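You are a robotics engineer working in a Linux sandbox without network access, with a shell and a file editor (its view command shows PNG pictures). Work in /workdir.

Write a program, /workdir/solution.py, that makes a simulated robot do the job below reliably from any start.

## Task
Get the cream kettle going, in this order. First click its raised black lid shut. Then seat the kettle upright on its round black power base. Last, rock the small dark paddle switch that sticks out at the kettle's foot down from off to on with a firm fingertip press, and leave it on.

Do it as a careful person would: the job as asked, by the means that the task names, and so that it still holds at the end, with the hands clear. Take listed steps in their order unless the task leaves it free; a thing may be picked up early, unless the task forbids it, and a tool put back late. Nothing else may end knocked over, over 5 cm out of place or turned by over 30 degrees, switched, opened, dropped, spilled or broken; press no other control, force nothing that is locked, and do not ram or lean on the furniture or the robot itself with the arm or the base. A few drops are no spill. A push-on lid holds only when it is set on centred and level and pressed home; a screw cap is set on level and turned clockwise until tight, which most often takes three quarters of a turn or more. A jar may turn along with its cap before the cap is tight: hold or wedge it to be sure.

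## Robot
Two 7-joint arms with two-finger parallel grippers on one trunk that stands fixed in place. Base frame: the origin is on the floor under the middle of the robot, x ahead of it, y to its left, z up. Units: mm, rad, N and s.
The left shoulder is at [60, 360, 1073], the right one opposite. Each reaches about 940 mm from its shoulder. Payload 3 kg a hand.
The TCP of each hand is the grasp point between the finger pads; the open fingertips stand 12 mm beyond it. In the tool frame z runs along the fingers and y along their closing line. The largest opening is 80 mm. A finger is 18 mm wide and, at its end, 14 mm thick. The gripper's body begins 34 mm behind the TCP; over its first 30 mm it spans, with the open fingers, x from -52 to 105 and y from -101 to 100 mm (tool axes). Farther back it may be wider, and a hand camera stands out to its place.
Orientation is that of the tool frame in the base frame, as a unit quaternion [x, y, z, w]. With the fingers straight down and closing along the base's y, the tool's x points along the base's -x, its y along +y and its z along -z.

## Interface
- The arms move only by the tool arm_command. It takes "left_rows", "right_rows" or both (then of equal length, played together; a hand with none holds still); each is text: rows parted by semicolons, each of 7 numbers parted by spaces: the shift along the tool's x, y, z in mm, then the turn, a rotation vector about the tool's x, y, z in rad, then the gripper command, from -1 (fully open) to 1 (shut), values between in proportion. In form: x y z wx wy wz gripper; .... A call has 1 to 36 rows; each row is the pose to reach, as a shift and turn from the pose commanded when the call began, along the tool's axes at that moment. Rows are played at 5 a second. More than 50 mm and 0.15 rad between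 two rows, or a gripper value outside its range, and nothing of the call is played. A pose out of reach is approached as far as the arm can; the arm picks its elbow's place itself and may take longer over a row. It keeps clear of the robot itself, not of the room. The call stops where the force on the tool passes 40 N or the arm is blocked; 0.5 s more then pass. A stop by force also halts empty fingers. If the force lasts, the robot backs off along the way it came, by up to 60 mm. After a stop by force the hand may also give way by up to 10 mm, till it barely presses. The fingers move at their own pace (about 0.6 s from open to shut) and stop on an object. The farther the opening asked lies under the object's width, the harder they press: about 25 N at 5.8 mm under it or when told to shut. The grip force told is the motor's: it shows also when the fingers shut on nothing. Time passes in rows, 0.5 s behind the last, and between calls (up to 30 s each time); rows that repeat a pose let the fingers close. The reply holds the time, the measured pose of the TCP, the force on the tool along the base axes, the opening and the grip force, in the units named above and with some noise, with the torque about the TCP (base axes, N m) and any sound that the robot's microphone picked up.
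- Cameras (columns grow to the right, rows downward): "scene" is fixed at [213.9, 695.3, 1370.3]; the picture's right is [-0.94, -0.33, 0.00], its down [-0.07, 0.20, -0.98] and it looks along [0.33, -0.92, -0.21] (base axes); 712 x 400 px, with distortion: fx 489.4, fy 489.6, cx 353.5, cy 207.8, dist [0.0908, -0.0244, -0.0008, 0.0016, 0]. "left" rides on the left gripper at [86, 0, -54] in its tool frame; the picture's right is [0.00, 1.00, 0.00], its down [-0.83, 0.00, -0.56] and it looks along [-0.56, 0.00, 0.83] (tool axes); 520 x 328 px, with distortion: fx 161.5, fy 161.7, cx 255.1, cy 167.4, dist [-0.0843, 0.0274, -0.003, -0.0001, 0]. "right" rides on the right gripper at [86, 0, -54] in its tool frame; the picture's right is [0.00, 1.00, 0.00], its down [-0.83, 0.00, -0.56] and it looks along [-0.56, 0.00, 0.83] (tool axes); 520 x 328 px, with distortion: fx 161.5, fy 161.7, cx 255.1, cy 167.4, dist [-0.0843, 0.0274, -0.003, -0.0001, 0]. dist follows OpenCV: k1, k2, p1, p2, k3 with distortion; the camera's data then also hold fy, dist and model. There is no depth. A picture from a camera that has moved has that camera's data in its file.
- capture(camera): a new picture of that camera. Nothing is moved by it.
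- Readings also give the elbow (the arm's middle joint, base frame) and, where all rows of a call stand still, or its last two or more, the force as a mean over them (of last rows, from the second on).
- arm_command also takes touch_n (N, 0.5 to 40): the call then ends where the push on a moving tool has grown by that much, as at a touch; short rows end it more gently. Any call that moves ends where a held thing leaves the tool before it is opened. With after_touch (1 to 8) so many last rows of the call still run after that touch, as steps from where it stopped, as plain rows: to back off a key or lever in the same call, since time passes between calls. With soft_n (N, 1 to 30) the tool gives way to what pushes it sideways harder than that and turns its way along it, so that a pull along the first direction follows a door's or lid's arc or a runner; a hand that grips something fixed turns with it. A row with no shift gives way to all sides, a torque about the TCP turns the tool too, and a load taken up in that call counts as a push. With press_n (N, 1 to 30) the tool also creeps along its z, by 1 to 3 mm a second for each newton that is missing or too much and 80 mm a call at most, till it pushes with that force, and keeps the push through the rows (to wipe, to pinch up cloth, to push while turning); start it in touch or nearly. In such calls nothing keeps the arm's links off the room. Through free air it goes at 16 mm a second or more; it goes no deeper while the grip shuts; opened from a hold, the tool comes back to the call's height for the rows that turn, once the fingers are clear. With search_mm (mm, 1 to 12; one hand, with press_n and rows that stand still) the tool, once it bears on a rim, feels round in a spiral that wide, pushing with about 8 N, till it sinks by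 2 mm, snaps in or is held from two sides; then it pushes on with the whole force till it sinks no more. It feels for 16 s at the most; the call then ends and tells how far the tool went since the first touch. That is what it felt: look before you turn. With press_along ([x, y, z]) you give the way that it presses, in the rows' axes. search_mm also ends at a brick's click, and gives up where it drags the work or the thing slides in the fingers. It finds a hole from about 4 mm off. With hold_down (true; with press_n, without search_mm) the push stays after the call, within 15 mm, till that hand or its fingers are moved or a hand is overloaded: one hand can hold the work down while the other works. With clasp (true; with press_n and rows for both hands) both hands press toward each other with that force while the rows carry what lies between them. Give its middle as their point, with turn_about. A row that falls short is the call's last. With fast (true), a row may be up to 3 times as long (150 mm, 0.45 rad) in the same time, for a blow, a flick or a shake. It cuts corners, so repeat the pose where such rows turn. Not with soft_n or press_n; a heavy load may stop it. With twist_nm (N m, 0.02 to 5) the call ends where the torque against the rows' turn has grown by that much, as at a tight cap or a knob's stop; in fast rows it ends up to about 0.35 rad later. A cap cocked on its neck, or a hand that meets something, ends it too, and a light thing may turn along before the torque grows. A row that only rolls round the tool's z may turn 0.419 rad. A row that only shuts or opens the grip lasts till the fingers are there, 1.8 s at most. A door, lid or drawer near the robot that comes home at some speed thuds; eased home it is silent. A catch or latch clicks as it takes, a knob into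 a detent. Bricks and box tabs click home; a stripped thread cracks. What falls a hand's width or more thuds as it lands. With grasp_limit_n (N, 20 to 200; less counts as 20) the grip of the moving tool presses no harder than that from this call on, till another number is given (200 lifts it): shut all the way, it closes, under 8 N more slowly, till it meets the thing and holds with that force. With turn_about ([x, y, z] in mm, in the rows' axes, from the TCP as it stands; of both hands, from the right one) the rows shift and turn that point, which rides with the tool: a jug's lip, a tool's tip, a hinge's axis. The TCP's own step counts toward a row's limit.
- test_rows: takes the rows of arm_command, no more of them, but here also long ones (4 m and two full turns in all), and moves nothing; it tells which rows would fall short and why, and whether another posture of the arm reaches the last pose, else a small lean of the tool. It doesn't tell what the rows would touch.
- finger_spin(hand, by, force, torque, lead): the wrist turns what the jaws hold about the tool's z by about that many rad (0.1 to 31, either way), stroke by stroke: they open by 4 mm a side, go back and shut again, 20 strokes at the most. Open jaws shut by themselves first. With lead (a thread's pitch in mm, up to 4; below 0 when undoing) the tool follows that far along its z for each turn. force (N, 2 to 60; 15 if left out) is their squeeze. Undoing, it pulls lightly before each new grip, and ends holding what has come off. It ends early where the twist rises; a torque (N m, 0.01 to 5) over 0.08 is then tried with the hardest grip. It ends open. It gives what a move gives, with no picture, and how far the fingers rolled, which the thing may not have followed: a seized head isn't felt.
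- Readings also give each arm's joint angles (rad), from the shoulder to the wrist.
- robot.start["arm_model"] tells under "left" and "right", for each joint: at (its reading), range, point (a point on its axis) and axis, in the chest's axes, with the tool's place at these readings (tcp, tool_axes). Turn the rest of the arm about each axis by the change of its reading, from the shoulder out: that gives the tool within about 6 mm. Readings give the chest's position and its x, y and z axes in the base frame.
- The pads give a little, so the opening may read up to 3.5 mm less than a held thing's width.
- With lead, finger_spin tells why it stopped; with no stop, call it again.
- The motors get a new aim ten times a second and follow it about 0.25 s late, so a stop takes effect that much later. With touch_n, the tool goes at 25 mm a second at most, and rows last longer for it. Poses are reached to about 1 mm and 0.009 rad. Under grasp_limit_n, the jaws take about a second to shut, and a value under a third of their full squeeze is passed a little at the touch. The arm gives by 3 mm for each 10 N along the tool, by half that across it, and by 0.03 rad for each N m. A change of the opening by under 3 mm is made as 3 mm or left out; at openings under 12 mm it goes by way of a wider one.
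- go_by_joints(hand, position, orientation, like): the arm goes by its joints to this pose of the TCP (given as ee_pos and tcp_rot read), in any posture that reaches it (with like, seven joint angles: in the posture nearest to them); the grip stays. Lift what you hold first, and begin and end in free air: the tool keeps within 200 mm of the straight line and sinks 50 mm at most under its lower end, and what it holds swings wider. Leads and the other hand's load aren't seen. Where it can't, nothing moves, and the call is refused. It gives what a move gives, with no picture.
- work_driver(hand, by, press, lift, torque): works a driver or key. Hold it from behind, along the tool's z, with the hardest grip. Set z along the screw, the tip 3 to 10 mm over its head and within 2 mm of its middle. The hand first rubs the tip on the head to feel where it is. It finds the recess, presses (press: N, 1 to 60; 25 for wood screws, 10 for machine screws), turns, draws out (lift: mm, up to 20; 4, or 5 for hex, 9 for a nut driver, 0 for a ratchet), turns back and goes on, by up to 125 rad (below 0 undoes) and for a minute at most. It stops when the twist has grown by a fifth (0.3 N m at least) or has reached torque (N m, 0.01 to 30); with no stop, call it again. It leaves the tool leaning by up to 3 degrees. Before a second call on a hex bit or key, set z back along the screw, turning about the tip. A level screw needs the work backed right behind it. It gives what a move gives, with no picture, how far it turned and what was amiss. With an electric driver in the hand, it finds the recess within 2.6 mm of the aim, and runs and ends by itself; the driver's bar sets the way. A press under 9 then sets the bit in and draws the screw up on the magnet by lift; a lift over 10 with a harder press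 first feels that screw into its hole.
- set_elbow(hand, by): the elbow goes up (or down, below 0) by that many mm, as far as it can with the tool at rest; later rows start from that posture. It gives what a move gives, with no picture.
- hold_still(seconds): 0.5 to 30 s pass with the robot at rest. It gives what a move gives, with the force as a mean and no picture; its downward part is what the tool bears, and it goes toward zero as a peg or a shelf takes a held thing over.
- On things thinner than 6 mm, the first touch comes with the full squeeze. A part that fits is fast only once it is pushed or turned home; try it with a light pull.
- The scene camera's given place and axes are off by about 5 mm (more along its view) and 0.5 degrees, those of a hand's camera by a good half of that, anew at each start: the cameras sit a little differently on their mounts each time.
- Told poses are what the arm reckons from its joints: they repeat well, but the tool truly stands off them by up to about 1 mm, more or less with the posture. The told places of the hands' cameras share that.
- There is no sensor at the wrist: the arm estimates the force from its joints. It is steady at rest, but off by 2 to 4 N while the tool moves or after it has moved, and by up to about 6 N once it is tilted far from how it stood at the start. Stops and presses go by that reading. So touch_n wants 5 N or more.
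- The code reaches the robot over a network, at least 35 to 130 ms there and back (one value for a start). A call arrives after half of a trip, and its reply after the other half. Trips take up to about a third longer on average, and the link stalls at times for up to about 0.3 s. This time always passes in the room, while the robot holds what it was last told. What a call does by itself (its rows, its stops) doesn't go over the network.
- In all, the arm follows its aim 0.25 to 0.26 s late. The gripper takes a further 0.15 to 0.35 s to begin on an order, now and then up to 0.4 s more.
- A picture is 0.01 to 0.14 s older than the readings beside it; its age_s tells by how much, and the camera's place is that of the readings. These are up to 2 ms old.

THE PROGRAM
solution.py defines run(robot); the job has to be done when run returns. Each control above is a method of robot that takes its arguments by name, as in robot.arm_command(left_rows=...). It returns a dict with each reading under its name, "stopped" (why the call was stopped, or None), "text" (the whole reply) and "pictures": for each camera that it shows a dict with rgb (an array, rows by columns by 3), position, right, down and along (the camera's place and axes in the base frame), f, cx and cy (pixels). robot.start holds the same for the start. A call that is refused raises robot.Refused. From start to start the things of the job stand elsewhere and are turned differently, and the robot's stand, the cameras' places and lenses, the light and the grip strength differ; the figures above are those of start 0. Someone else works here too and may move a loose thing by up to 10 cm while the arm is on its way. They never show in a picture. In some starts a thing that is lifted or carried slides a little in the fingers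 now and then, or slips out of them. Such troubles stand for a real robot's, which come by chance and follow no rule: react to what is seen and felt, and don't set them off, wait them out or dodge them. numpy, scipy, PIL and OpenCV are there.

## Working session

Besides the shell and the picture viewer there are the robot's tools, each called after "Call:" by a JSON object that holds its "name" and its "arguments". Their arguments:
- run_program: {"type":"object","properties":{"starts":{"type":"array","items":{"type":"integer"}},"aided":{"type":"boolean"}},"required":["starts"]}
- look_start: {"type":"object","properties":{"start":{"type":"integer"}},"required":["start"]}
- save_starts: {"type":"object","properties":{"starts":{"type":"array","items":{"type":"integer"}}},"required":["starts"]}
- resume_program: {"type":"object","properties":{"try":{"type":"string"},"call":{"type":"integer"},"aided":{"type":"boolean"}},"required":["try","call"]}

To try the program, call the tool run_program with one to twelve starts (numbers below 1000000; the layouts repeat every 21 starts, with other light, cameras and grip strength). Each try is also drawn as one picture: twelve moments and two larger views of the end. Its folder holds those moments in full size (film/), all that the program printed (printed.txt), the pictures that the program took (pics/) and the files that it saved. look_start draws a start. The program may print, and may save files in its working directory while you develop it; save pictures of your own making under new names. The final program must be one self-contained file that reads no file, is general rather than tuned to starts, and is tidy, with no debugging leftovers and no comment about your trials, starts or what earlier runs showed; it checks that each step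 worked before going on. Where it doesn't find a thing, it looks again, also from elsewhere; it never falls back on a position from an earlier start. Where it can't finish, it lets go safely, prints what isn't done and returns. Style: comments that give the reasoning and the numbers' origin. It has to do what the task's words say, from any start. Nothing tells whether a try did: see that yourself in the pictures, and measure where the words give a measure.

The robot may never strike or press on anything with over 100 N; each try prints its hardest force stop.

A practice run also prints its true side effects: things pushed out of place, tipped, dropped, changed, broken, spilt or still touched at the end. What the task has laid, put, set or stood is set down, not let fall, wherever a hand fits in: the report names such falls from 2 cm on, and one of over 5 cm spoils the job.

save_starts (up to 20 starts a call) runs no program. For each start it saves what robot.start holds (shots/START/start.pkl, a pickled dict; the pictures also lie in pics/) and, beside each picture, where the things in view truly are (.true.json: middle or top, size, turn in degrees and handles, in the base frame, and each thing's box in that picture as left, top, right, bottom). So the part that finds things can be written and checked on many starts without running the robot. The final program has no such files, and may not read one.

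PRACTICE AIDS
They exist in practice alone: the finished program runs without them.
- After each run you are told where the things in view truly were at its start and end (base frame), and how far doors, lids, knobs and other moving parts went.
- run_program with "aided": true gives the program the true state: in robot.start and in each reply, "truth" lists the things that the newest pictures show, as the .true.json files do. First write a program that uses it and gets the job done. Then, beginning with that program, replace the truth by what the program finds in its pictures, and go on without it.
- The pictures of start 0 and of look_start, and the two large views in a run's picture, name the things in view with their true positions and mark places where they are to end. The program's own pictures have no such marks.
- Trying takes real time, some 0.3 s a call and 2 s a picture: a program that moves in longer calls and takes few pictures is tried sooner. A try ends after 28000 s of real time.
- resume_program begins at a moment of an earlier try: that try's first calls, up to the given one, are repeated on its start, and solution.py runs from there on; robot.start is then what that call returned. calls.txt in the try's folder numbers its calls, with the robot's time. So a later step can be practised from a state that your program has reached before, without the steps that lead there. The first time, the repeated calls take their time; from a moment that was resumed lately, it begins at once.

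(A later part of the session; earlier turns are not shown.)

```bash
cd /workdir && cat src/c_see.py
```

```text
# ---------------------------------------------------------------- seeing

# The filter's state.  For each camera: its mount's shift (3) and turn (3), and how many
# pixels its edges bleed.  For the kettle: its foot's place, its tilt about x and y, its heading.
CAMERA = {"left": slice(0, 7), "right": slice(7, 14), "scene": slice(14, 21)}
KETTLE, BASE = slice(21, 27), slice(27, 29)
HAND_CAMERA_ERROR = [2, 2, 3.5, 0.005, 0.005, 0.005, 0.3]   # as the robot's data give them
SCENE_CAMERA_ERROR = [4, 4, 8, 0.009, 0.009, 0.009, 0.3]
POSTURE_ERROR = [0.3, 0.3, 0.3, 0.0006, 0.0006, 0.0006, 0.05]   # new with each posture
ON_WORKTOP = [10, 10, 0.2, 0.001, 0.001, 0.15]      # roughly found, but surely standing flat
ANYHOW = [6, 6, 6, 0.05, 0.05, 0.08]                # hanging, or maybe standing on an edge
LIGHT, DARK, MIXED = range(3)


class View:
    """A picture with its camera, its colour maps, and a mask of what is in the way."""

    def __init__(self, camera, picture, arms, state):
        self.camera, self.picture = camera, picture
        self.eye = np.array(picture["position"], float)
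        self.axes = np.array([picture["right"], picture["down"], picture["along"]], float)
        self.mount = state[CAMERA[camera]]
        rgb = np.asarray(picture["rgb"], np.float32)
        self.grey = cv2.GaussianBlur(rgb.mean(2), (0, 0), 0.6)
        self.hidden = np.zeros(self.grey.shape, np.uint8)
        for arm in arms:
            self.hide_arm(arm)
        self.colours = self.colour_maps(cv2.GaussianBlur(rgb, (0, 0), 1.0) + 4)

    def local(self, points):
        """Points of the base frame in the axes of the camera as it truly sits."""
        told = (points - self.eye) @ self.axes.T
        return told + self.mount[:3] + np.cross(self.mount[3:6], told)

    def pixels(self, local):
        """OpenCV's lens model; the radius is capped just beyond the picture's corners."""
        picture = self.picture
        k1, k2, p1, p2, k3 = picture["dist"]
        x, y = (local[..., axis] / np.maximum(local[..., 2], 5) for axis in (0, 1))
        r2 = np.minimum(x * x + y * y, 2 if self.camera == "scene" else 5)
        gain = 1 + r2 * (k1 + r2 * (k2 + r2 * k3))
        u = x * gain + 2 * p1 * x * y + p2 * (r2 + 2 * x * x)
        v = y * gain + 2 * p2 * x * y + p1 * (r2 + 2 * y * y)
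        return np.stack([picture["cx"] + picture["f"] * u, picture["cy"] + picture["fy"] * v], -1)

    def index(self, pixels):
        """The pixels as an array index, and which of them are in the picture and in plain view."""
        height, width = self.grey.shape
        column, row = np.moveaxis(np.rint(np.clip(pixels, 0, [width - 1, height - 1])).astype(int), -1, 0)
        inside = (column > 3) & (column < width - 4) & (row > 3) & (row < height - 4)
        return (row, column), inside & (self.hidden[row, column] == 0)

    def hide(self, points):
        """Masks the hull of these points, with 3 pixels to spare."""
        local = self.local(points)
        if local[:, 2].min() > 20:
            hull = cv2.convexHull(np.clip(self.pixels(local), -2000, 2000).astype(np.int32))
            cv2.fillConvexPoly(self.hidden, hull, 1)
            cv2.polylines(self.hidden, [hull], True, 1, 7)

    def without(self, posts):
        """A copy of the view in which these upright posts are masked too."""
        view = copy.copy(self)
        view.hidden = self.hidden.copy()
        for x, y, radius, bottom, top in posts:
            view.hide(np.r_[ring(radius, bottom, count=16), ring(radius, top, count=16)] + [x, y, 0])
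        return view

    def hide_arm(self, arm):
        for side in (1, -1):
            inner = side * (arm.gap / 2 - 2)
            finger = np.r_[lattice((-11, 11), (inner, inner + side * 18), [13]),
                           lattice((-13, 13), (inner, inner + side * 30), [-36])]
            self.hide(arm.position + finger @ arm.rotation.T)
        if arm.hand == self.camera:
            # The gripper's body fills the lowest seventh of its own camera's picture.
            self.hidden[int(0.845 * len(self.hidden)):] = 1
            return
        centres, radii = arm.balls(arm.joints[None])
        for centre, radius in zip(centres[0], radii):
            self.hide(centre + np.r_[ring(radius, 0, count=12), ring(0.6 * radius, -0.9 * radius, count=8),
                                     ring(0.6 * radius, 0.9 * radius, count=8)] @ self.axes)

    def colour_maps(self, rgb):
        """How much each pixel is of each colour, 0 to 1, whatever the light and the camera's cast.

        White is the worktop: the bright and least yellow of what lies in the arms' reach.
        """
        reach = lattice(np.arange(400, 1000, 10), np.arange(-400, 800, 10), [TOP])
        at, seen = self.index(self.pixels(self.local(reach)))
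        samples = rgb[at][seen] if seen.sum() > 50 else rgb.reshape(-1, 3)
        samples = samples[samples.mean(1) > 0.6 * np.percentile(samples.mean(1), 90)]
        blueness = samples[:, 2] / samples[:, 0]
        rgb = rgb / np.median(samples[blueness >= np.percentile(blueness, 85)], axis=0)
        bright = rgb.mean(2)
        red, green, blue = np.moveaxis(rgb / bright[..., None], 2, 0)
        warm = red - blue
        return {"dark": ramp(bright, 0.5, 0.3) * ramp(np.ptp(rgb, axis=2), 0.2, 0.1),
                "cream": ramp(warm, 0.06, 0.14) * ramp(warm, 0.6, 0.45) * ramp(bright, 0.3, 0.45),
                "white": ramp(np.abs(warm), 0.21, 0.13) * ramp(bright, 0.35, 0.48),
                "blue": ramp(-warm, 0.07, 0.22) * ramp(bright, 0.12, 0.25),
                "red": ramp(red - 2 * green + blue, 0.35, 0.7)}

    def edges(self, pixels, normals, reach):
        """How far along each normal the picture steps from dark to light, and how clearly (0 to 1)."""
        steps = np.arange(-reach - 1.5, reach + 1.51, 0.5)
        line = pixels[:, None] + steps[:, None] * normals[:, None]
        grey = map_coordinates(self.grey, [line[..., 1], line[..., 0]], order=1, mode="nearest")
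        rise, steps = grey[:, 4:] - grey[:, :-4], steps[2:-2]
        # Near steps that start from black count most: shadows and glints start from grey.
        best = (rise * np.exp(-0.5 * (steps / reach) ** 2) / (grey[:, :-4] + 40)).argmax(1)
        rows = np.arange(len(pixels))
        for _ in range(3):
            best = np.clip(best, 1, len(steps) - 2)
            before, peak, after = (rise[rows, best + k] for k in (-1, 0, 1))
            here, best = best, best + (after > peak) - (before > peak)
        bend = np.minimum(before - 2 * peak + after, -1e-6)
        offset = steps[here] + 0.25 * np.clip((before - after) / bend, -1, 1)
        return offset, ramp(peak / (grey[rows, here] + 25), 0.12, 0.42) * (peak >= np.maximum(before, after))


# A template is a list of patches (colour, points, normals, cosines).  A colour with a minus
# must be absent.  A point counts if, seen from above, its normal's cosine to the camera lies
# between the cosines.

def spots(colour, *points):
    points = np.concatenate(points).astype(float)
    return colour, points, np.zeros_like(points), (-1, 1)


def wall(colour, *circles, cosines=(0, 1)):
    """Circles (radius, z) about the thing's axis, where they face the camera."""
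    points = np.concatenate([ring(radius, z, count=24) for radius, z in circles])
    return colour, points, points * [1, 1, 0] / np.hypot(*points[:, :2].T)[:, None], cosines


def flanks(colour, *circles):
    """Circles a little wider than the thing, where they show beside it."""
    return wall(colour, *circles, cosines=(-0.2, 0.2))


def front(colour, points):
    """Points on the thing's side toward -x, where it faces the camera."""
    return colour, points, np.tile([-1.0, 0, 0], (len(points), 1)), (0, 1)


def handle_line(y):
    return np.c_[HANDLE[1:-1, 0], np.full(len(HANDLE) - 2, y), HANDLE[1:-1, 1]]


# For each thing: the patches that look alike from all sides, and those that tell its heading
# (the handles, the paddle, and the dark plate round the blender's dial).
LOOKS = {
    "kettle": ([wall("cream", (76, 35), (73, 75), (69, 120), (64, 165)),
                spots("dark", ring(35, 200, count=8), [(0, 0, 200)])],
               [spots("dark", handle_line(0), [112 * level(PADDLE_BEARING) + 22 * UP]),
                spots("-dark", handle_line(26), handle_line(-26), ring(125, 0, count=12))]),
    "base": ([spots("dark", ring(78, 18, count=24), ring(45, 16, count=12), [(0, 0, 16)]),
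              spots("white", ring(112, 10, count=32))], []),
    "mug": ([wall("blue", (32, 18), (33, 40), (33, 68)), wall("-blue", (46, 0)),
             flanks("-blue", (47, 20), (47, 45), (47, 70))],
            [spots("blue", lattice([-66], [0], range(30, 66, 7)), lattice((-52, -59), [0], (23, 73)))]),
    "blender": ([wall("red", (70, 18), (62, 70), (64, 105), (62, 128)), wall("dark", (46, 156), (46, 168)),
                 wall("-red", (80, 0)), flanks("-red", (80, 15), (81, 55), (83, 90), (77, 120), (68, 138))],
                [front("dark", ring(27, -82, 85, count=16)[:, ::-1]),
                 spots("dark", lattice([0], [-108], range(235, 331, 12)))])}
# The worktop's right front corner, x to the wall: white along its front edge, 30 mm thick,
# no more white under that edge or past its end, and the fridge's cream side beyond that.
CORNER_LOOKS = [spots("white", lattice([8], range(15, 700, 30), [-10])),
                spots("-white", lattice([-12], range(15, 700, 30), [-45])),
                spots("white", lattice(range(10, 300, 40), (15, 40), [0])),
                spots("-white", lattice(range(10, 300, 40), (-15, -40, -80, -140), [0])),
                spots("cream", lattice(range(0, 400, 50), [-120], range(0, 300, 50)))]
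# Upright posts (x, y, radius, bottom, top) that cover a thing, its body first, its handle toward -x.
POSTS = {"kettle": [(0, 0, 79, 0, 45), (0, 0, 75, 0, 100), (0, 0, 70, 0, 205), (KNOB_X, 0, 12, 0, KNOB_TOP),
                    (-80, 0, 13, 25, 192), (-102, 0, 13, 25, 192), (-124, 0, 13, 35, 180)],
         "open lid": [(-60, y, 30, 195, 318) for y in (-30, 0, 30)],
         "mug": [(0, 0, 39, 0, 89), (-58, 0, 16, 0, 80)],
         # The dial's knob turns at the least brush, so it gets 15 mm more room than it takes.
         "blender": [(0, 0, 86, 0, 110), (0, 0, 74, 0, 385), (0, -100, 20, 205, 355), (-94, 0, 30, 55, 115)],
         "fridge handle": [(-120, -160, 12, -300, 220)]}


def posts_of(thing, foot, heading):
    """The thing's posts in the base frame."""
    return [(*(foot + turn(heading * UP) @ [x, y, 0])[:2], radius, foot[2] + bottom, foot[2] + top)
            for x, y, radius, bottom, top in POSTS[thing]]


def likeness(views, template, places):
    """How well the template fits at each place (x, y, heading): up to 1 for each view."""
    spin = turn(np.outer(places[:, 2], UP)).transpose(0, 2, 1)
    origin = np.c_[places[:, :2], np.full(len(places), TOP)][:, None]
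    scores = np.ones((len(views), len(places)))
    for colour, points, normals, (least, most) in template:
        points, normals = origin + points @ spin, normals @ spin
        for view, score in zip(views, scores):
            at, seen = view.index(view.pixels(view.local(points)))
            sight = (view.eye - points)[..., :2]
            cosine = (sight * normals[..., :2]).sum(-1) / (np.linalg.norm(sight, axis=-1) + 1)
            seen &= (least <= cosine) & (cosine <= most)
            value = view.colours[colour.lstrip("-")][at]
            absent = colour.startswith("-")
            value = 1 - value if absent else value
            # Two more points of low worth make a patch that is out of sight prove little.
            score *= ((value * seen).sum(1) + 2 * (0.2 if absent else 0.05)) / (seen.sum(1) + 2)
    return scores.sum(0)


def search(views, template, places):
    """The best of the places, refined to 2 mm and 1 degree where they vary, and its likeness."""
    near = np.arange(-2, 3)
    steps = np.unique(lattice(2 * near, 2 * near, near * DEG) * (np.ptp(places, axis=0) > 0), axis=0)
    for scale in (4, 2, 1, 0):
        scores = likeness(views, template, places)
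        best = places[scores.argmax()]
        places = best + scale * steps
    return best, scores.max()


NEAR_ARMS = lattice(range(300, 1150, 22), range(-450, 950, 22), [0])
HEADINGS = np.arange(-180, 180, 10) * DEG


def swung(points, pivot, angle):
    """The points turned about the y axis through the pivot, x down."""
    return (points - pivot) @ turn([0, angle, 0]).T + pivot


def kettle_parts(lid, paddle):
    """The kettle as convex parts: (name, corners, shade, plane between it and the body).

    A part hides the body if the camera is on the outer side of its plane (point, normal).
    """
    above = [0, 0, 194], UP
    parts = [("foot", np.r_[ring(77.8, 0.5), ring(77.8, 15.9)], DARK, ([0, 0, 15.9], -UP)),
             ("body", np.r_[ring(78.7, 15.9), ring(71, 100), ring(62, 194)], LIGHT, (UP, 0 * UP))]
    cuts = [[x, 0, z] + ring(radius, 0, count=20) @ turn([0, np.arctan2(dx, dz), 0]).T
            for (x, z, radius), (dx, dz, _) in zip(HANDLE, np.gradient(HANDLE, axis=0))]
    parts += [("handle", np.r_[a, b], DARK, ([-62, 0, 180], [-1, 0, 0.08])) for a, b in zip(cuts, cuts[1:])]
    spin = turn(PADDLE_BEARING * UP)
    for span, width in (((77, 97), 5.1), ((97, 126.2), 12.5)):
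        plate = swung(lattice(span, (-width, width), (19.5, 23)), PADDLE_PIVOT, paddle)
        parts.append(("paddle", plate @ spin.T, DARK, (spin @ [76, 0, 22], spin @ [1, 0, 0.08])))
    # Steel and the water gauge have no sure shade: they only mask what lies next to them.
    spin = turn(64 * DEG * UP)
    gauge = np.r_[lattice([77], (-13, 13), [28]), lattice([66], (-13, 13), [150])]
    spout = np.r_[lattice([40], (-38, 38), [196]), lattice([78], (-8, 8), [198]), lattice([60], (-8, 8), [170])]
    parts += [("gauge", gauge @ spin.T, MIXED, (spin @ [76, 0, 22], spin @ [1, 0, 0.08])),
              ("spout", spout, MIXED, ([61, 0, 170], [1, 0, 1])),
              ("mouth", np.r_[ring(62, 195), lattice([-68], (-16, 16), (192, 203))], MIXED, above)]
    disc = np.concatenate([ring(r, z, -1.6) for r, z in ((58.6, 197), (58.6, 200.6), (41, 204.3), (18, 207.2))])
    disc[:, 0] = np.minimum(disc[:, 0], 40.3)
    stem = np.r_[ring(5.4, 208, KNOB_X, 12), ring(5.4, 217, KNOB_X, 12)]
    knob = np.concatenate([ring(r, z, KNOB_X, 20) for r, z in ((9, 216), (11.3, 218.5), (11.3, 223), (8, KNOB_TOP))])
    return parts + [("lid", swung(points, HINGE, -lid), DARK, above) for points in (disc, stem, knob)]


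BASE_PARTS = [("base", np.r_[ring(89, 0), ring(90, BASE_HEIGHT)], DARK, (UP, 0 * UP))]


def outline(view, things):
    """Points of the things' outlines where dark meets light in this view.

    things are (parts, rotation, place), those behind first.  Gives for each point its
    part's name, its place in the base frame, its pixel, and the normal toward the light.
    """
    painted, shades, rims = np.zeros(view.grey.shape, np.int32), [LIGHT], []
    for parts, rotation, place in things:
        eye = (view.eye - place) @ rotation
        for name, corners, shade, _ in sorted(parts, key=lambda p: np.sign((eye - p[3][0]) @ p[3][1])):
            corners = corners @ rotation.T + place
            corners = corners[view.local(corners)[:, 2] > 15]
            if len(corners) < 3:
                continue
            local = view.local(corners)
            hull = cv2.convexHull((100 * local[:, :2] / local[:, 2:]).astype(np.float32), returnPoints=False)
            loop = corners[np.r_[hull[:, 0], hull[0]]]
            sides = np.linalg.norm(np.diff(view.pixels(view.local(loop)), axis=0), axis=1)
            run = np.r_[0, np.cumsum(np.minimum(sides, 400))]
            if run[-1] < 6:
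                continue
            points = np.stack([np.interp(np.arange(0, run[-1]), run, axis) for axis in loop.T], 1)
            pixels = view.pixels(view.local(points))
            shades.append(shade)
            cv2.fillPoly(painted, [(16 * np.clip(pixels, -2000, 2000)).astype(np.int32)], len(shades) - 1, shift=4)
            outward = np.gradient(pixels, axis=0)[:, ::-1] * [1, -1]
            outward /= np.linalg.norm(outward, axis=1)[:, None] + 1e-9
            if shade != MIXED:
                rims.append((name, len(shades) - 1, points[1::3], pixels[1::3], outward[1::3]))
    shades, found = np.array(shades), [(np.full(0, ""), np.zeros((0, 3)), np.zeros((0, 2)), np.zeros((0, 2)))]
    for name, part, points, pixels, outward in rims:
        deep, inner, outer, far = (painted[view.index(pixels + k * outward)[0]] for k in (-1.5, -0.8, 1.5, 2.5))
        shade = shades[part]
        keep = (view.index(pixels)[1] & (inner == part) & (outer < part) & (shades[deep] == shade)
                & (shades[outer] == 1 - shade) & (shades[far] == 1 - shade))
        found.append((np.full(keep.sum(), name), points[keep], pixels[keep], outward[keep] * (1 if shade == DARK else -1)))
    return [np.concatenate(column) for column in zip(*found)]


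class World:
    """What is known of the room: the filter's state and spread, and the things to keep off."""

    def __init__(self):
        self.state = np.zeros(BASE.stop)
        self.spread = np.diag(np.r_[HAND_CAMERA_ERROR, HAND_CAMERA_ERROR, SCENE_CAMERA_ERROR,
                                    ON_WORKTOP, ON_WORKTOP[:2]] ** 2.0)
        self.lid, self.paddle = LID_OPEN, 0.0
        self.lost = {"kettle", "base"}
        self.corner, self.others = None, {}
        self.sightings = {"mug": [], "blender": []}

    @property
    def posts(self):
        return [post for posts in self.others.values() for post in posts]

    @property
    def kettle_posts(self):
        names = ["kettle", "open lid"] if self.lid else ["kettle"]
        return [post for name in names for post in posts_of(name, self.foot, self.heading)]

    @property
    def foot(self):
        return self.state[KETTLE][:3].copy()

    @property
    def heading(self):
        return self.state[KETTLE][5]

    @property
    def tilt(self):
        return np.hypot(*self.state[KETTLE][3:5])

    @property
    def rotation(self):
        return self.things(self.state)[1][1]

    @property
    def base(self):
        return np.r_[self.state[BASE], TOP]

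    @property
    def seat(self):
        return self.base + SEAT * UP

    def place(self, thing, value, error):
        """Forgets where the thing was, and takes it to be here, give or take the error."""
        self.state[thing] = value
        self.spread[thing], self.spread[:, thing] = 0, 0
        self.spread[thing, thing] = np.diag(np.square(error))

    def things(self, state):
        x, y, z, tilt_x, tilt_y, heading = state[KETTLE]
        return [(BASE_PARTS, np.eye(3), np.r_[state[BASE], TOP]),
                (kettle_parts(self.lid, self.paddle), turn([tilt_x, tilt_y, 0]) @ turn(heading * UP),
                 np.array([x, y, z]))]

    def compare(self, views, state, reach):
        """Sets the outlines for this state against the pictures' edges.

        Gives each outline point's part, the edge's offset from it in pixels, the edge's
        clearness, and how the point's pixel moves toward the edge with the state.
        """
        things, rows = self.things(state), []
        for view in views:
            view.mount = state[CAMERA[view.camera]]
            names, points, pixels, normals = outline(view, things)
            offset, clear = view.edges(pixels, normals, reach)
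            local = view.local(points)
            pull = np.stack([((view.pixels(local + 0.01 * axis) - pixels) * normals).sum(1) / 0.01
                             for axis in np.eye(3)], 1)
            slopes = np.zeros((len(points), len(state)))
            slopes[:, CAMERA[view.camera]] = np.c_[pull, np.cross(local, pull), np.ones(len(points))]
            pull, on_base = pull @ view.axes, (names == "base")[:, None]
            slopes[:, KETTLE] = np.c_[pull, np.cross(points - state[KETTLE][:3], pull)] * ~on_base
            slopes[:, BASE] = pull[:, :2] * on_base
            rows.append((names, offset - view.mount[6], clear, slopes))
        return [np.concatenate(column) for column in zip(*rows)]

    def fit(self, views):
        """Fits the state to the views, allowing that either thing was nudged.

        Gives the new state and spread, and for the kettle and the base how many
        outline points are in view and what share of them lie on an edge.
        """
        nudges = [np.zeros(len(self.state)), np.zeros(len(self.state))]
        nudges[0][KETTLE], nudges[1][BASE] = ON_WORKTOP, ON_WORKTOP[:2]
        prior = self.spread + np.diag(np.r_[POSTURE_ERROR, POSTURE_ERROR, np.zeros(15)] ** 2)

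        def solve(*allowed):
            trust = np.linalg.inv(prior + np.diag(sum(allowed, np.zeros(len(state))) ** 2))
            spread = np.linalg.inv(trust + slopes.T @ (slopes * weight[:, None]))
            step = spread @ (slopes.T @ (weight * offset) + trust @ (self.state - state))
            change = state + step - self.state
            return state + step, spread, change @ trust @ change + weight @ (offset - slopes @ step) ** 2

        state = self.state.copy()
        for reach in (11, 9, 7, 5, 4, 3, 2, 2):
            names, offset, clear, slopes = self.compare(views, state, reach)
            # Edges are good to 0.2 pixels, but neighbours err alike: each counts as good to half the reach.
            weight = clear * (2 / reach) ** 2 / (1 + (4 * offset / reach) ** 2)
            loose, _, loose_cost = solve(*nudges)
            if reach > 2:
                state = loose
        # A thing has moved if holding it in place costs more than the outlines' flaws do, up to 15.
        moved = [nudge for nudge, other in zip(nudges, nudges[::-1]) if solve(other)[2] - loose_cost > 30]
        on_edge = (np.abs(offset - slopes @ (loose - state)) < 1) & (clear > 0.3)
        # Under 25 points in view say nothing, for or against.
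        shares = {thing: on_edge[chosen].mean() if chosen.sum() >= 25 else None
                  for thing, chosen in (("kettle", names != "base"), ("base", names == "base"))}
        # Under the seated kettle the base's rim lies in deep shadow; the kettle answers for it.
        if np.linalg.norm(loose[KETTLE][:3] - np.r_[loose[BASE], TOP + SEAT]) < CORD + PLAY:
            shares["base"] = shares["kettle"]
        self.dbg = ((names != "base").sum(), (names == "base").sum(), len(moved), *[solve(other)[2] - loose_cost for other in nudges[::-1]])  #DEV
        return (*solve(*moved)[:2], shares)

    def seek(self, views, thing):
        """Searches all the worktop for the kettle or the base, and puts it at the best place."""
        if thing == "base":
            place, _ = search([view.without(self.kettle_posts) for view in views], LOOKS["base"][0], NEAR_ARMS)
            # Only the base holds the kettle at the height of its dish, and is then hidden by it.
            hidden = -2 < self.foot[2] - TOP - SEAT < CORD + 2
            self.place(BASE, (self.foot if hidden else place)[:2], ON_WORKTOP[:2])
            return
        round_part, telltale = LOOKS["kettle"]
        place, _ = search(views, round_part, NEAR_ARMS)
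        place, _ = search(views, round_part + telltale, place + lattice((-14, 0, 14), (-14, 0, 14), HEADINGS))
        on_base = "base" not in self.lost and np.hypot(*(place[:2] - self.base[:2])) < 160
        self.place(KETTLE, [*place[:2], TOP + SEAT * on_base, 0, 0, place[2]], ANYHOW if on_base else ON_WORKTOP)

    def update(self, views):
        """Takes in new views; what isn't where it was is sought anew.

        Of an outline in its true place some 90 % lies on edges, elsewhere under 35 %.
        """
        views = [view.without(self.posts) for view in views]
        state, spread, shares = self.fit(views)
        doubted = [thing for thing, share in shares.items()
                   if thing in self.lost or (share is not None and share < 0.6)]
        if doubted:
            trial = copy.copy(self)
            trial.state, trial.spread = self.state.copy(), self.spread.copy()
            for thing in doubted:
                trial.seek(views, thing)
            found = trial.fit(views)
            if self.lost or sum((found[2][thing] or 0) - shares[thing] for thing in doubted) > 0.1:
                state, spread, shares = found
            self.lost = {thing for thing in doubted if (shares[thing] or 0) < 0.5}
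        print('      see', [v.camera for v in views], {k: v and round(float(v), 2) for k, v in shares.items()}, [int(v) for v in self.dbg], doubted)  #DEV
        if self.lost:
            raise Trouble("the %s can't be seen" % " and the ".join(sorted(self.lost)))
        self.state, self.spread = state, spread

    def note_others(self, views):
        """Finds the mug and the blender, and at first the worktop's corner, for the fridge beside it."""
        views = [view.without(self.kettle_posts) for view in views]
        for view in views:
            view.mount = self.state[CAMERA[view.camera]]
        for thing, sightings in self.sightings.items():
            round_part, telltale = LOOKS[thing]
            place, score = search(views, round_part, NEAR_ARMS)
            # A thing in plain view scores 0.3 to 0.7 for each view, a bare or hidden place under 0.05.
            if score < 0.2:
                continue
            # Earlier views still count, unless the thing is gone from its old place.
            if sightings:
                old = np.r_[self.others[thing][0][:2], 0]
                if likeness(views, round_part, old[None])[0] > score / 3:
                    place = old
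                else:
                    sightings.clear()
            sightings += views
            place, _ = search(sightings, round_part, place + lattice((-9, 0, 9), (-9, 0, 9), [0]))
            foot = np.r_[place[:2], TOP]
            # The mug's blue body must not be taken for its blue handle.
            body = posts_of(thing, foot, 0)[:1] if thing == "mug" else []
            place, _ = search([view.without(body) for view in sightings], telltale, place + lattice([0], [0], HEADINGS))
            self.others[thing] = posts_of(thing, foot, place[2])
            print('      other', thing, place[:2], round(score, 2), round(place[2] / DEG), len(sightings))  #DEV
        if self.corner is None:
            # The corner is sought before and to the right of the kettle, which stands on the worktop.
            places = lattice(range(-400, -50, 25), range(-600, -70, 25), np.arange(-60, 61, 7.5) * DEG)
            places[:, :2] = (turn(np.outer(places[:, 2], UP))[:, :2, :2] @ places[:, :2, None])[..., 0] + self.foot[:2]
            self.corner, _ = search(views, CORNER_LOOKS, places)
            self.others["fridge handle"] = posts_of("fridge handle", np.r_[self.corner[:2], TOP], self.corner[2])
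            print('      corner', self.corner)  #DEV

    def lid_agreement(self, views, angle):
        """The share of the lid's outline that lies on edges if it stands at this angle."""
        supposed = copy.copy(self)
        supposed.lid = angle
        names, offset, clear, _ = supposed.compare([view.without(self.posts) for view in views], self.state, 2)
        on_edge = ((np.abs(offset) < 1) & (clear > 0.3))[names == "lid"]
        print('      agree lid', round(angle / DEG), on_edge.sum(), len(on_edge))  #DEV
        return on_edge.sum() / (len(on_edge) + 3)

    def lamp_is_lit(self, views):
        """Whether a view shows the lamp in the paddle, which shines while the switch is on.

        Lit, it is 100 to 200 grey levels brighter than the black plate round it.
        """
        rotation, foot, shine = self.rotation, self.foot, []
        for view in views:
            view.mount = self.state[CAMERA[view.camera]]
            rings = np.r_[ring(1, 23, LAMP, 4), ring(2.5, 23, LAMP, 8), ring(8.5, 23, LAMP, 16)]
            rings = swung(rings, PADDLE_PIVOT, PADDLE_ON) @ (rotation @ turn(PADDLE_BEARING * UP)).T + foot
            at, seen = view.index(view.pixels(view.local(rings)))
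            lamp, plate = np.split(view.grey[at], [12])
            shine.append((lamp.max() - np.percentile(plate, 85)) * seen[:12].all())
        print('      lamp', np.round(shine))  #DEV
        return max(shine) > 60
```

```bash
cd /workdir && cat src/d_plan.py
```

```text
# ---------------------------------------------------------------- planning

ROW_SHIFT, ROW_TURN = 40.0, 0.13    # a little under the 50 mm and 0.15 rad that a row may have
# Pinched, the kettle swings in the fingers.  So they shut behind the handle's
# bar, in the gap between it and the body, and the kettle hangs in that cage.
CAGE = np.array([-104.0, 0.0, 140.0])
# Lifted by 45 mm it slides 10 mm in the cage: its foot then clears the base's
# rim by 13 mm, and is low enough to land upright if it slips out.
LIFT = 45.0
# On the paddle's top, which reaches from 97 to 126 mm off the kettle's axis.
PRESS = 115 * level(PADDLE_BEARING) + 24 * UP
STAND_OFF = 90.0                    # from here the camera sees the foot past the gripper
BLOCKED = 100.0                     # the least cost of a way that has no room
RISE = np.r_[UP, 0, 0, 0]           # lifts a pose by 1 mm
TRAVEL = TOP + 330                  # at this height the hand passes over the shut kettle
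# Balls that cover the carried kettle, in its own axes: body and paddle.
KETTLE_BALLS = np.array([(0, 0, 50, 84), (0, 0, 150, 80), (*112 * level(PADDLE_BEARING)[:2], 22, 18)])


def pose_at(point, heading, pitch, roll):
    return np.r_[point, heading, pitch, roll]


def between(first, last, shift=ROW_SHIFT):
    """Evenly spaced poses, a row apart, from after first up to last."""
    change = last - first
    rows = max(np.linalg.norm(change[..., :3], axis=-1).max() / shift,
               np.abs(change[..., 3:]).sum(-1).max() / ROW_TURN, 1)
    return np.linspace(first, last, int(np.ceil(rows)) + 1)[1:]


def parked(arm, roll):
    """High up before the arm's own shoulder, out of the other's way, fingers down."""
    return pose_at([250, 330 * arm.side, 1400], 0, 90 * DEG, roll)


def lid_way(arm, foot, heading):
    """Three poses that lead behind the open lid, then those that take it over and down.

    The fingertips follow the knob's arc, 77 mm along the lid and 40 mm out of it.
    """
    ahead, pitch = level(heading), 40 * DEG
    along = np.cos(pitch) * ahead - np.sin(pitch) * UP

    def at_knob(angle, out):
        x, _, z = HINGE + turn([0, -angle, 0]) @ [77, 0, out]
        return pose_at(foot + x * ahead + z * UP - 8 * along, heading, pitch, arm.camera_up)

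    approach = [pose_at(foot - 220 * ahead + 380 * UP, heading, 70 * DEG, arm.camera_up),
                pose_at(foot - 190 * ahead + 300 * UP, heading, pitch, arm.camera_up),
                at_knob(LID_OPEN, 70)]
    arc = [at_knob(angle * DEG, 40) for angle in (82, 70, 55, 40, 25, 10)] + [at_knob(0, 52)]
    return approach + arc


def survey_pose(arm, foot, heading, base):
    """Over the kettle, part of the way to the base, where the camera sees down on both."""
    point = foot + 0.3 * (base - foot) - 60 * level(heading)
    return pose_at([*point[:2], TOP + 305], heading, 25 * DEG, arm.camera_up)


def cage_pose(arm, foot, heading, back=0.0, up=0.0):
    point = foot + (CAGE[0] - back) * level(heading) + (CAGE[2] + up) * UP
    return pose_at(point, heading, 0, arm.camera_up)


def lean(world, point):
    """How far the kettle's tilt shifts this point of it."""
    return (world.rotation - turn(world.heading * UP)) @ point


def handle_way(arm, foot, heading):
    """From above down to behind the handle, and on till the fingers are round it."""
    above = cage_pose(arm, foot, heading, STAND_OFF, 150)
    above[4] = 20 * DEG
    return [above, cage_pose(arm, foot, heading, STAND_OFF), cage_pose(arm, foot, heading)]


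def carry_way(arm, foot, heading, base, swerve, final):
    """Up, then over the base with the final heading, by a point swerve mm left of halfway."""
    foot = np.r_[foot[:2], TOP]
    aside = np.cross(UP, base - foot) / max(np.linalg.norm(base - foot), 200)
    return [cage_pose(arm, foot, heading, up=LIFT),
            cage_pose(arm, (foot + base) / 2 + swerve * aside, (heading + final) / 2, up=LIFT),
            cage_pose(arm, base, final, up=LIFT)]


def switch_ways(foot, heading, options):
    """For each (slant, pitch, roll, finger): poses high up, 25 mm over the paddle, on it, pressed.

    slant is the fingers' heading off the kettle's radius.  finger is 0 for both fingers,
    shut, and 1 or -1 for one finger of the open hand.  A fingertip is 18 by 14 mm and ends
    12 mm beyond the TCP.  Its lowest point is aimed at the paddle, which goes down by 10 mm.
    """
    slant, pitch, roll, finger = options.T
    facing = heading + PADDLE_BEARING - np.pi + slant
    on = np.c_[np.zeros((len(options), 3)), facing, pitch, roll]
    axes = tool_axes(on)
    low = -np.clip(axes[:, 2, :2] / 0.4, -1, 1)
    tip = np.c_[9 * low[:, 0], np.where(finger, 7, 14) * low[:, 1] + 47 * finger, np.full(len(on), 12)]
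    on[:, :3] = foot + turn(heading * UP) @ PRESS - (axes @ tip[..., None])[..., 0]
    high = on.copy()
    high[:, :3] = np.c_[on[:, 0] - 70 * np.cos(facing), on[:, 1] - 70 * np.sin(facing), np.full(len(on), TRAVEL)]
    return np.stack([high, on + 25 * RISE, on, on - 10 * RISE], 1)


def post_gaps(centres, radii, posts):
    """How far the nearest ball stays from the nearest post, for each posture."""
    x, y, radius, bottom, top = np.reshape(posts, (-1, 5)).T
    out = np.hypot(centres[..., :1] - x, centres[..., 1:2] - y) - radius
    over = np.maximum(centres[..., 2:] - top, bottom - centres[..., 2:])
    return (corner_gap(out, over) - radii[:, None]).min((1, 2), initial=np.inf)


def corner_gap(a, b):
    """The distance from the quadrant where a and b are both negative; below 0 within it."""
    return np.hypot(np.maximum(a, 0), np.maximum(b, 0)) + np.minimum(np.maximum(a, b), 0)


def hand_margins(poses, openings, world, kettle):
    """The room round hands at these poses: to the worktop, the kettle and the other things."""
    local = np.tile(np.r_[HAND_BALLS, FINGER_BALLS], (len(poses), 1, 1))
    local[:, len(HAND_BALLS):, 1] += np.outer(openings / 2, np.sign(FINGER_BALLS[:, 1]))
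    centres = poses[:, None, :3] + local[..., :3] @ tool_axes(poses).transpose(0, 2, 1)
    return ball_margins(centres, local[0, :, 3], world, kettle)


def ball_margins(centres, radii, world, kettle):
    """The worktop and the kettle are known to 2 mm, the rest to 10: 20 and 50 mm are ample."""
    ahead, left = ((centres - np.r_[world.corner[:2], 0]) @ level(world.corner[2] + a) for a in (0, np.pi / 2))
    # The fridge's side is 120 mm past the worktop's end, and its door stands out by 70 mm.
    fridge = (corner_gap(-ahead - 70, left + 120) - radii).min(1)
    return np.c_[(centres[..., 2] - TOP - radii).min(1) / 20, post_gaps(centres, radii, kettle) / 20,
                 post_gaps(centres, radii, world.posts) / 50, fridge / 50]


def cost_of(margins):
    """The lower the more room there is.  The balls and posts are a tenth of a margin too large."""
    short = np.clip(1 - margins, 0, 3)
    return (short ** 2).sum(1) + BLOCKED * (short > 1.1).any(1)


class Rehearsal:
    """Plays many ways at once on an arm's model and keeps each way's tightest margins.

    A margin is 1 where there is ample room and 0 where there is none.
    """

    def __init__(self, arm, world, count):
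        self.arm, self.world = arm, world
        self.joints = np.tile(arm.joints, (count, 1))
        self.poses = np.tile(arm.pose, (count, 1))
        self.margins = np.ones((count, 7))

    def play(self, ways, kettle=(), loaded=False):
        ways = np.array(ways, float)
        ways = np.broadcast_to(ways, (len(self.poses), *ways.shape[-2:]))
        for goal in ways.transpose(1, 0, 2):
            for poses in between(self.poses, goal):
                for _ in range(3):
                    self.joints, miss = self.arm.follow(self.joints, poses)
                self.margins = np.minimum(self.margins, self.measure(poses, miss, kettle, loaded))
            self.poses = goal
        return self

    def costs(self):
        return cost_of(self.margins)

    def measure(self, poses, miss, kettle, loaded):
        arm = self.arm
        room = ball_margins(*arm.balls(self.joints), self.world, kettle)
        if loaded:
            # In the level hand the kettle's x is the tool's z, its y the tool's -y, its z the tool's x.
            local = (KETTLE_BALLS[:, :3] - CAGE)[:, ::-1] * [1, -1, 1]
            load = poses[:, None, :3] + local @ tool_axes(poses).transpose(0, 2, 1)
            room[:, 2] = np.minimum(room[:, 2], post_gaps(load, KETTLE_BALLS[:, 3], self.world.posts) / 50)
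        limits = np.minimum(self.joints - arm.low, arm.high - self.joints).min(1)
        # With its fourth joint at 0.47 rad the arm is stretched straight.
        return np.c_[room, limits / 0.2, (self.joints[:, 3] - 0.47) / 0.5, 1 - miss / 5]


def plan_lid(arms, world):
    """The cost and the arm of the best way to the lid."""
    plans = [(Rehearsal(arm, world, 1).play(lid_way(arm, world.foot, world.heading)).costs()[0], arm)
             for arm in arms]
    return min(plans, key=lambda plan: plan[0] + 0.1 * (plan[1].side < 0))


def plan_press(arms, world, foot, heading, failed=()):
    """The cost, the arm and the (slant, pitch, roll, finger) of the best way to the switch.

    Between the mug and the blender the hand may fit only rolled, or open and with one finger.
    So some thousand holds are tried for the hand alone, and the 100 best with the arm.
    """
    kettle, plans = posts_of("kettle", foot, heading), []
    for arm in arms:
        options = lattice(np.arange(-60, 81, 15) * DEG, np.arange(20, 81, 7.5) * DEG,
                          arm.side * np.arange(-75, 260, 15) * DEG, (0, -1, 1))
        ways = switch_ways(foot, heading, options)
        slant, pitch, roll, finger = options.T
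        hand = np.minimum(*(hand_margins(ways[:, k], 80 * np.abs(finger), world, kettle) for k in (1, 3)))
        # Where there is room, both fingertips press, squarely; a hold that failed is shunned.
        liking = 0.1 * np.abs(finger) + 0.04 * (slant ** 2 + np.sin(roll) ** 2 + (pitch - 50 * DEG) ** 2)
        for option in failed:
            liking += np.abs(tool_axes(np.c_[options[:, :3], options[:, :3]])
                             - tool_axes(np.r_[option[:3], option[:3]])).max((1, 2)) < 0.4
        # The last joint's axis crosses the wrist 207 mm behind the TCP, at most 800 mm from the shoulder.
        wrist = ways[:, 2, :3] - 207 * tool_axes(ways[:, 2])[:, :, 2]
        reach = (800 - np.linalg.norm(wrist - arm.points[1], axis=1)) / 60
        best = np.argsort(cost_of(np.c_[hand, reach]) + liking)[:100]
        margins = Rehearsal(arm, world, len(best)).play(ways[best], kettle).margins
        for poses in np.r_[between(ways[best, 0], ways[best, 1], 20), between(ways[best, 1], ways[best, 3], 20)]:
            margins[:, :4] = np.minimum(margins[:, :4], hand_margins(poses, 80 * np.abs(finger[best]), world, kettle))
        swing = np.abs(ways[best, 0, 3:] - arm.pose[3:]).sum(1)
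        costs = cost_of(margins) + liking[best] + 0.05 * np.minimum(swing, 1) + 0.1 * (arm.side < 0)
        plans.append((costs.min(), arm, options[best[costs.argmin()]]))
        if costs.min() < 0.15:
            break
    return min(plans, key=lambda plan: plan[0])


def plan_carry(arms, world):
    """The cost, the arm, the swerve and the final heading of the best way to seat the kettle.

    The base takes the kettle at any heading, so it is turned to where the switch is best reached.
    """
    foot, heading, base, seat, carries = world.foot, world.heading, world.base, world.seat, []
    options = lattice((0, -50, -100, 60), heading + np.arange(-45, 61, 7.5) * DEG)
    for arm in arms:
        rehearsal = Rehearsal(arm, world, len(options))
        rehearsal.play(handle_way(arm, foot, heading))
        rehearsal.play([carry_way(arm, foot, heading, base, *option) for option in options], loaded=True)
        rehearsal.play([handle_way(arm, seat, final)[::-1] for _, final in options])
        liking = 0.2 * (options[:, 1] - heading) ** 2 + np.abs(options[:, 0]) / 5000 + 0.1 * (arm.side < 0)
        carries += [(cost, arm, *option) for cost, option in zip(rehearsal.costs() + liking, options)]
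    carries.sort(key=lambda carry: carry[0])
    if carries[0][0] >= BLOCKED:
        raise Trouble("there is no free way to carry the kettle")
    best, tried = (np.inf,), set()
    for cost, arm, swerve, final in carries:
        if cost < min(best[0] - 0.05, BLOCKED) and final not in tried:
            tried.add(final)
            total = cost + plan_press(arms, world, seat, final)[0]
            if total < best[0]:
                best = total, arm, swerve, final
    return best
```

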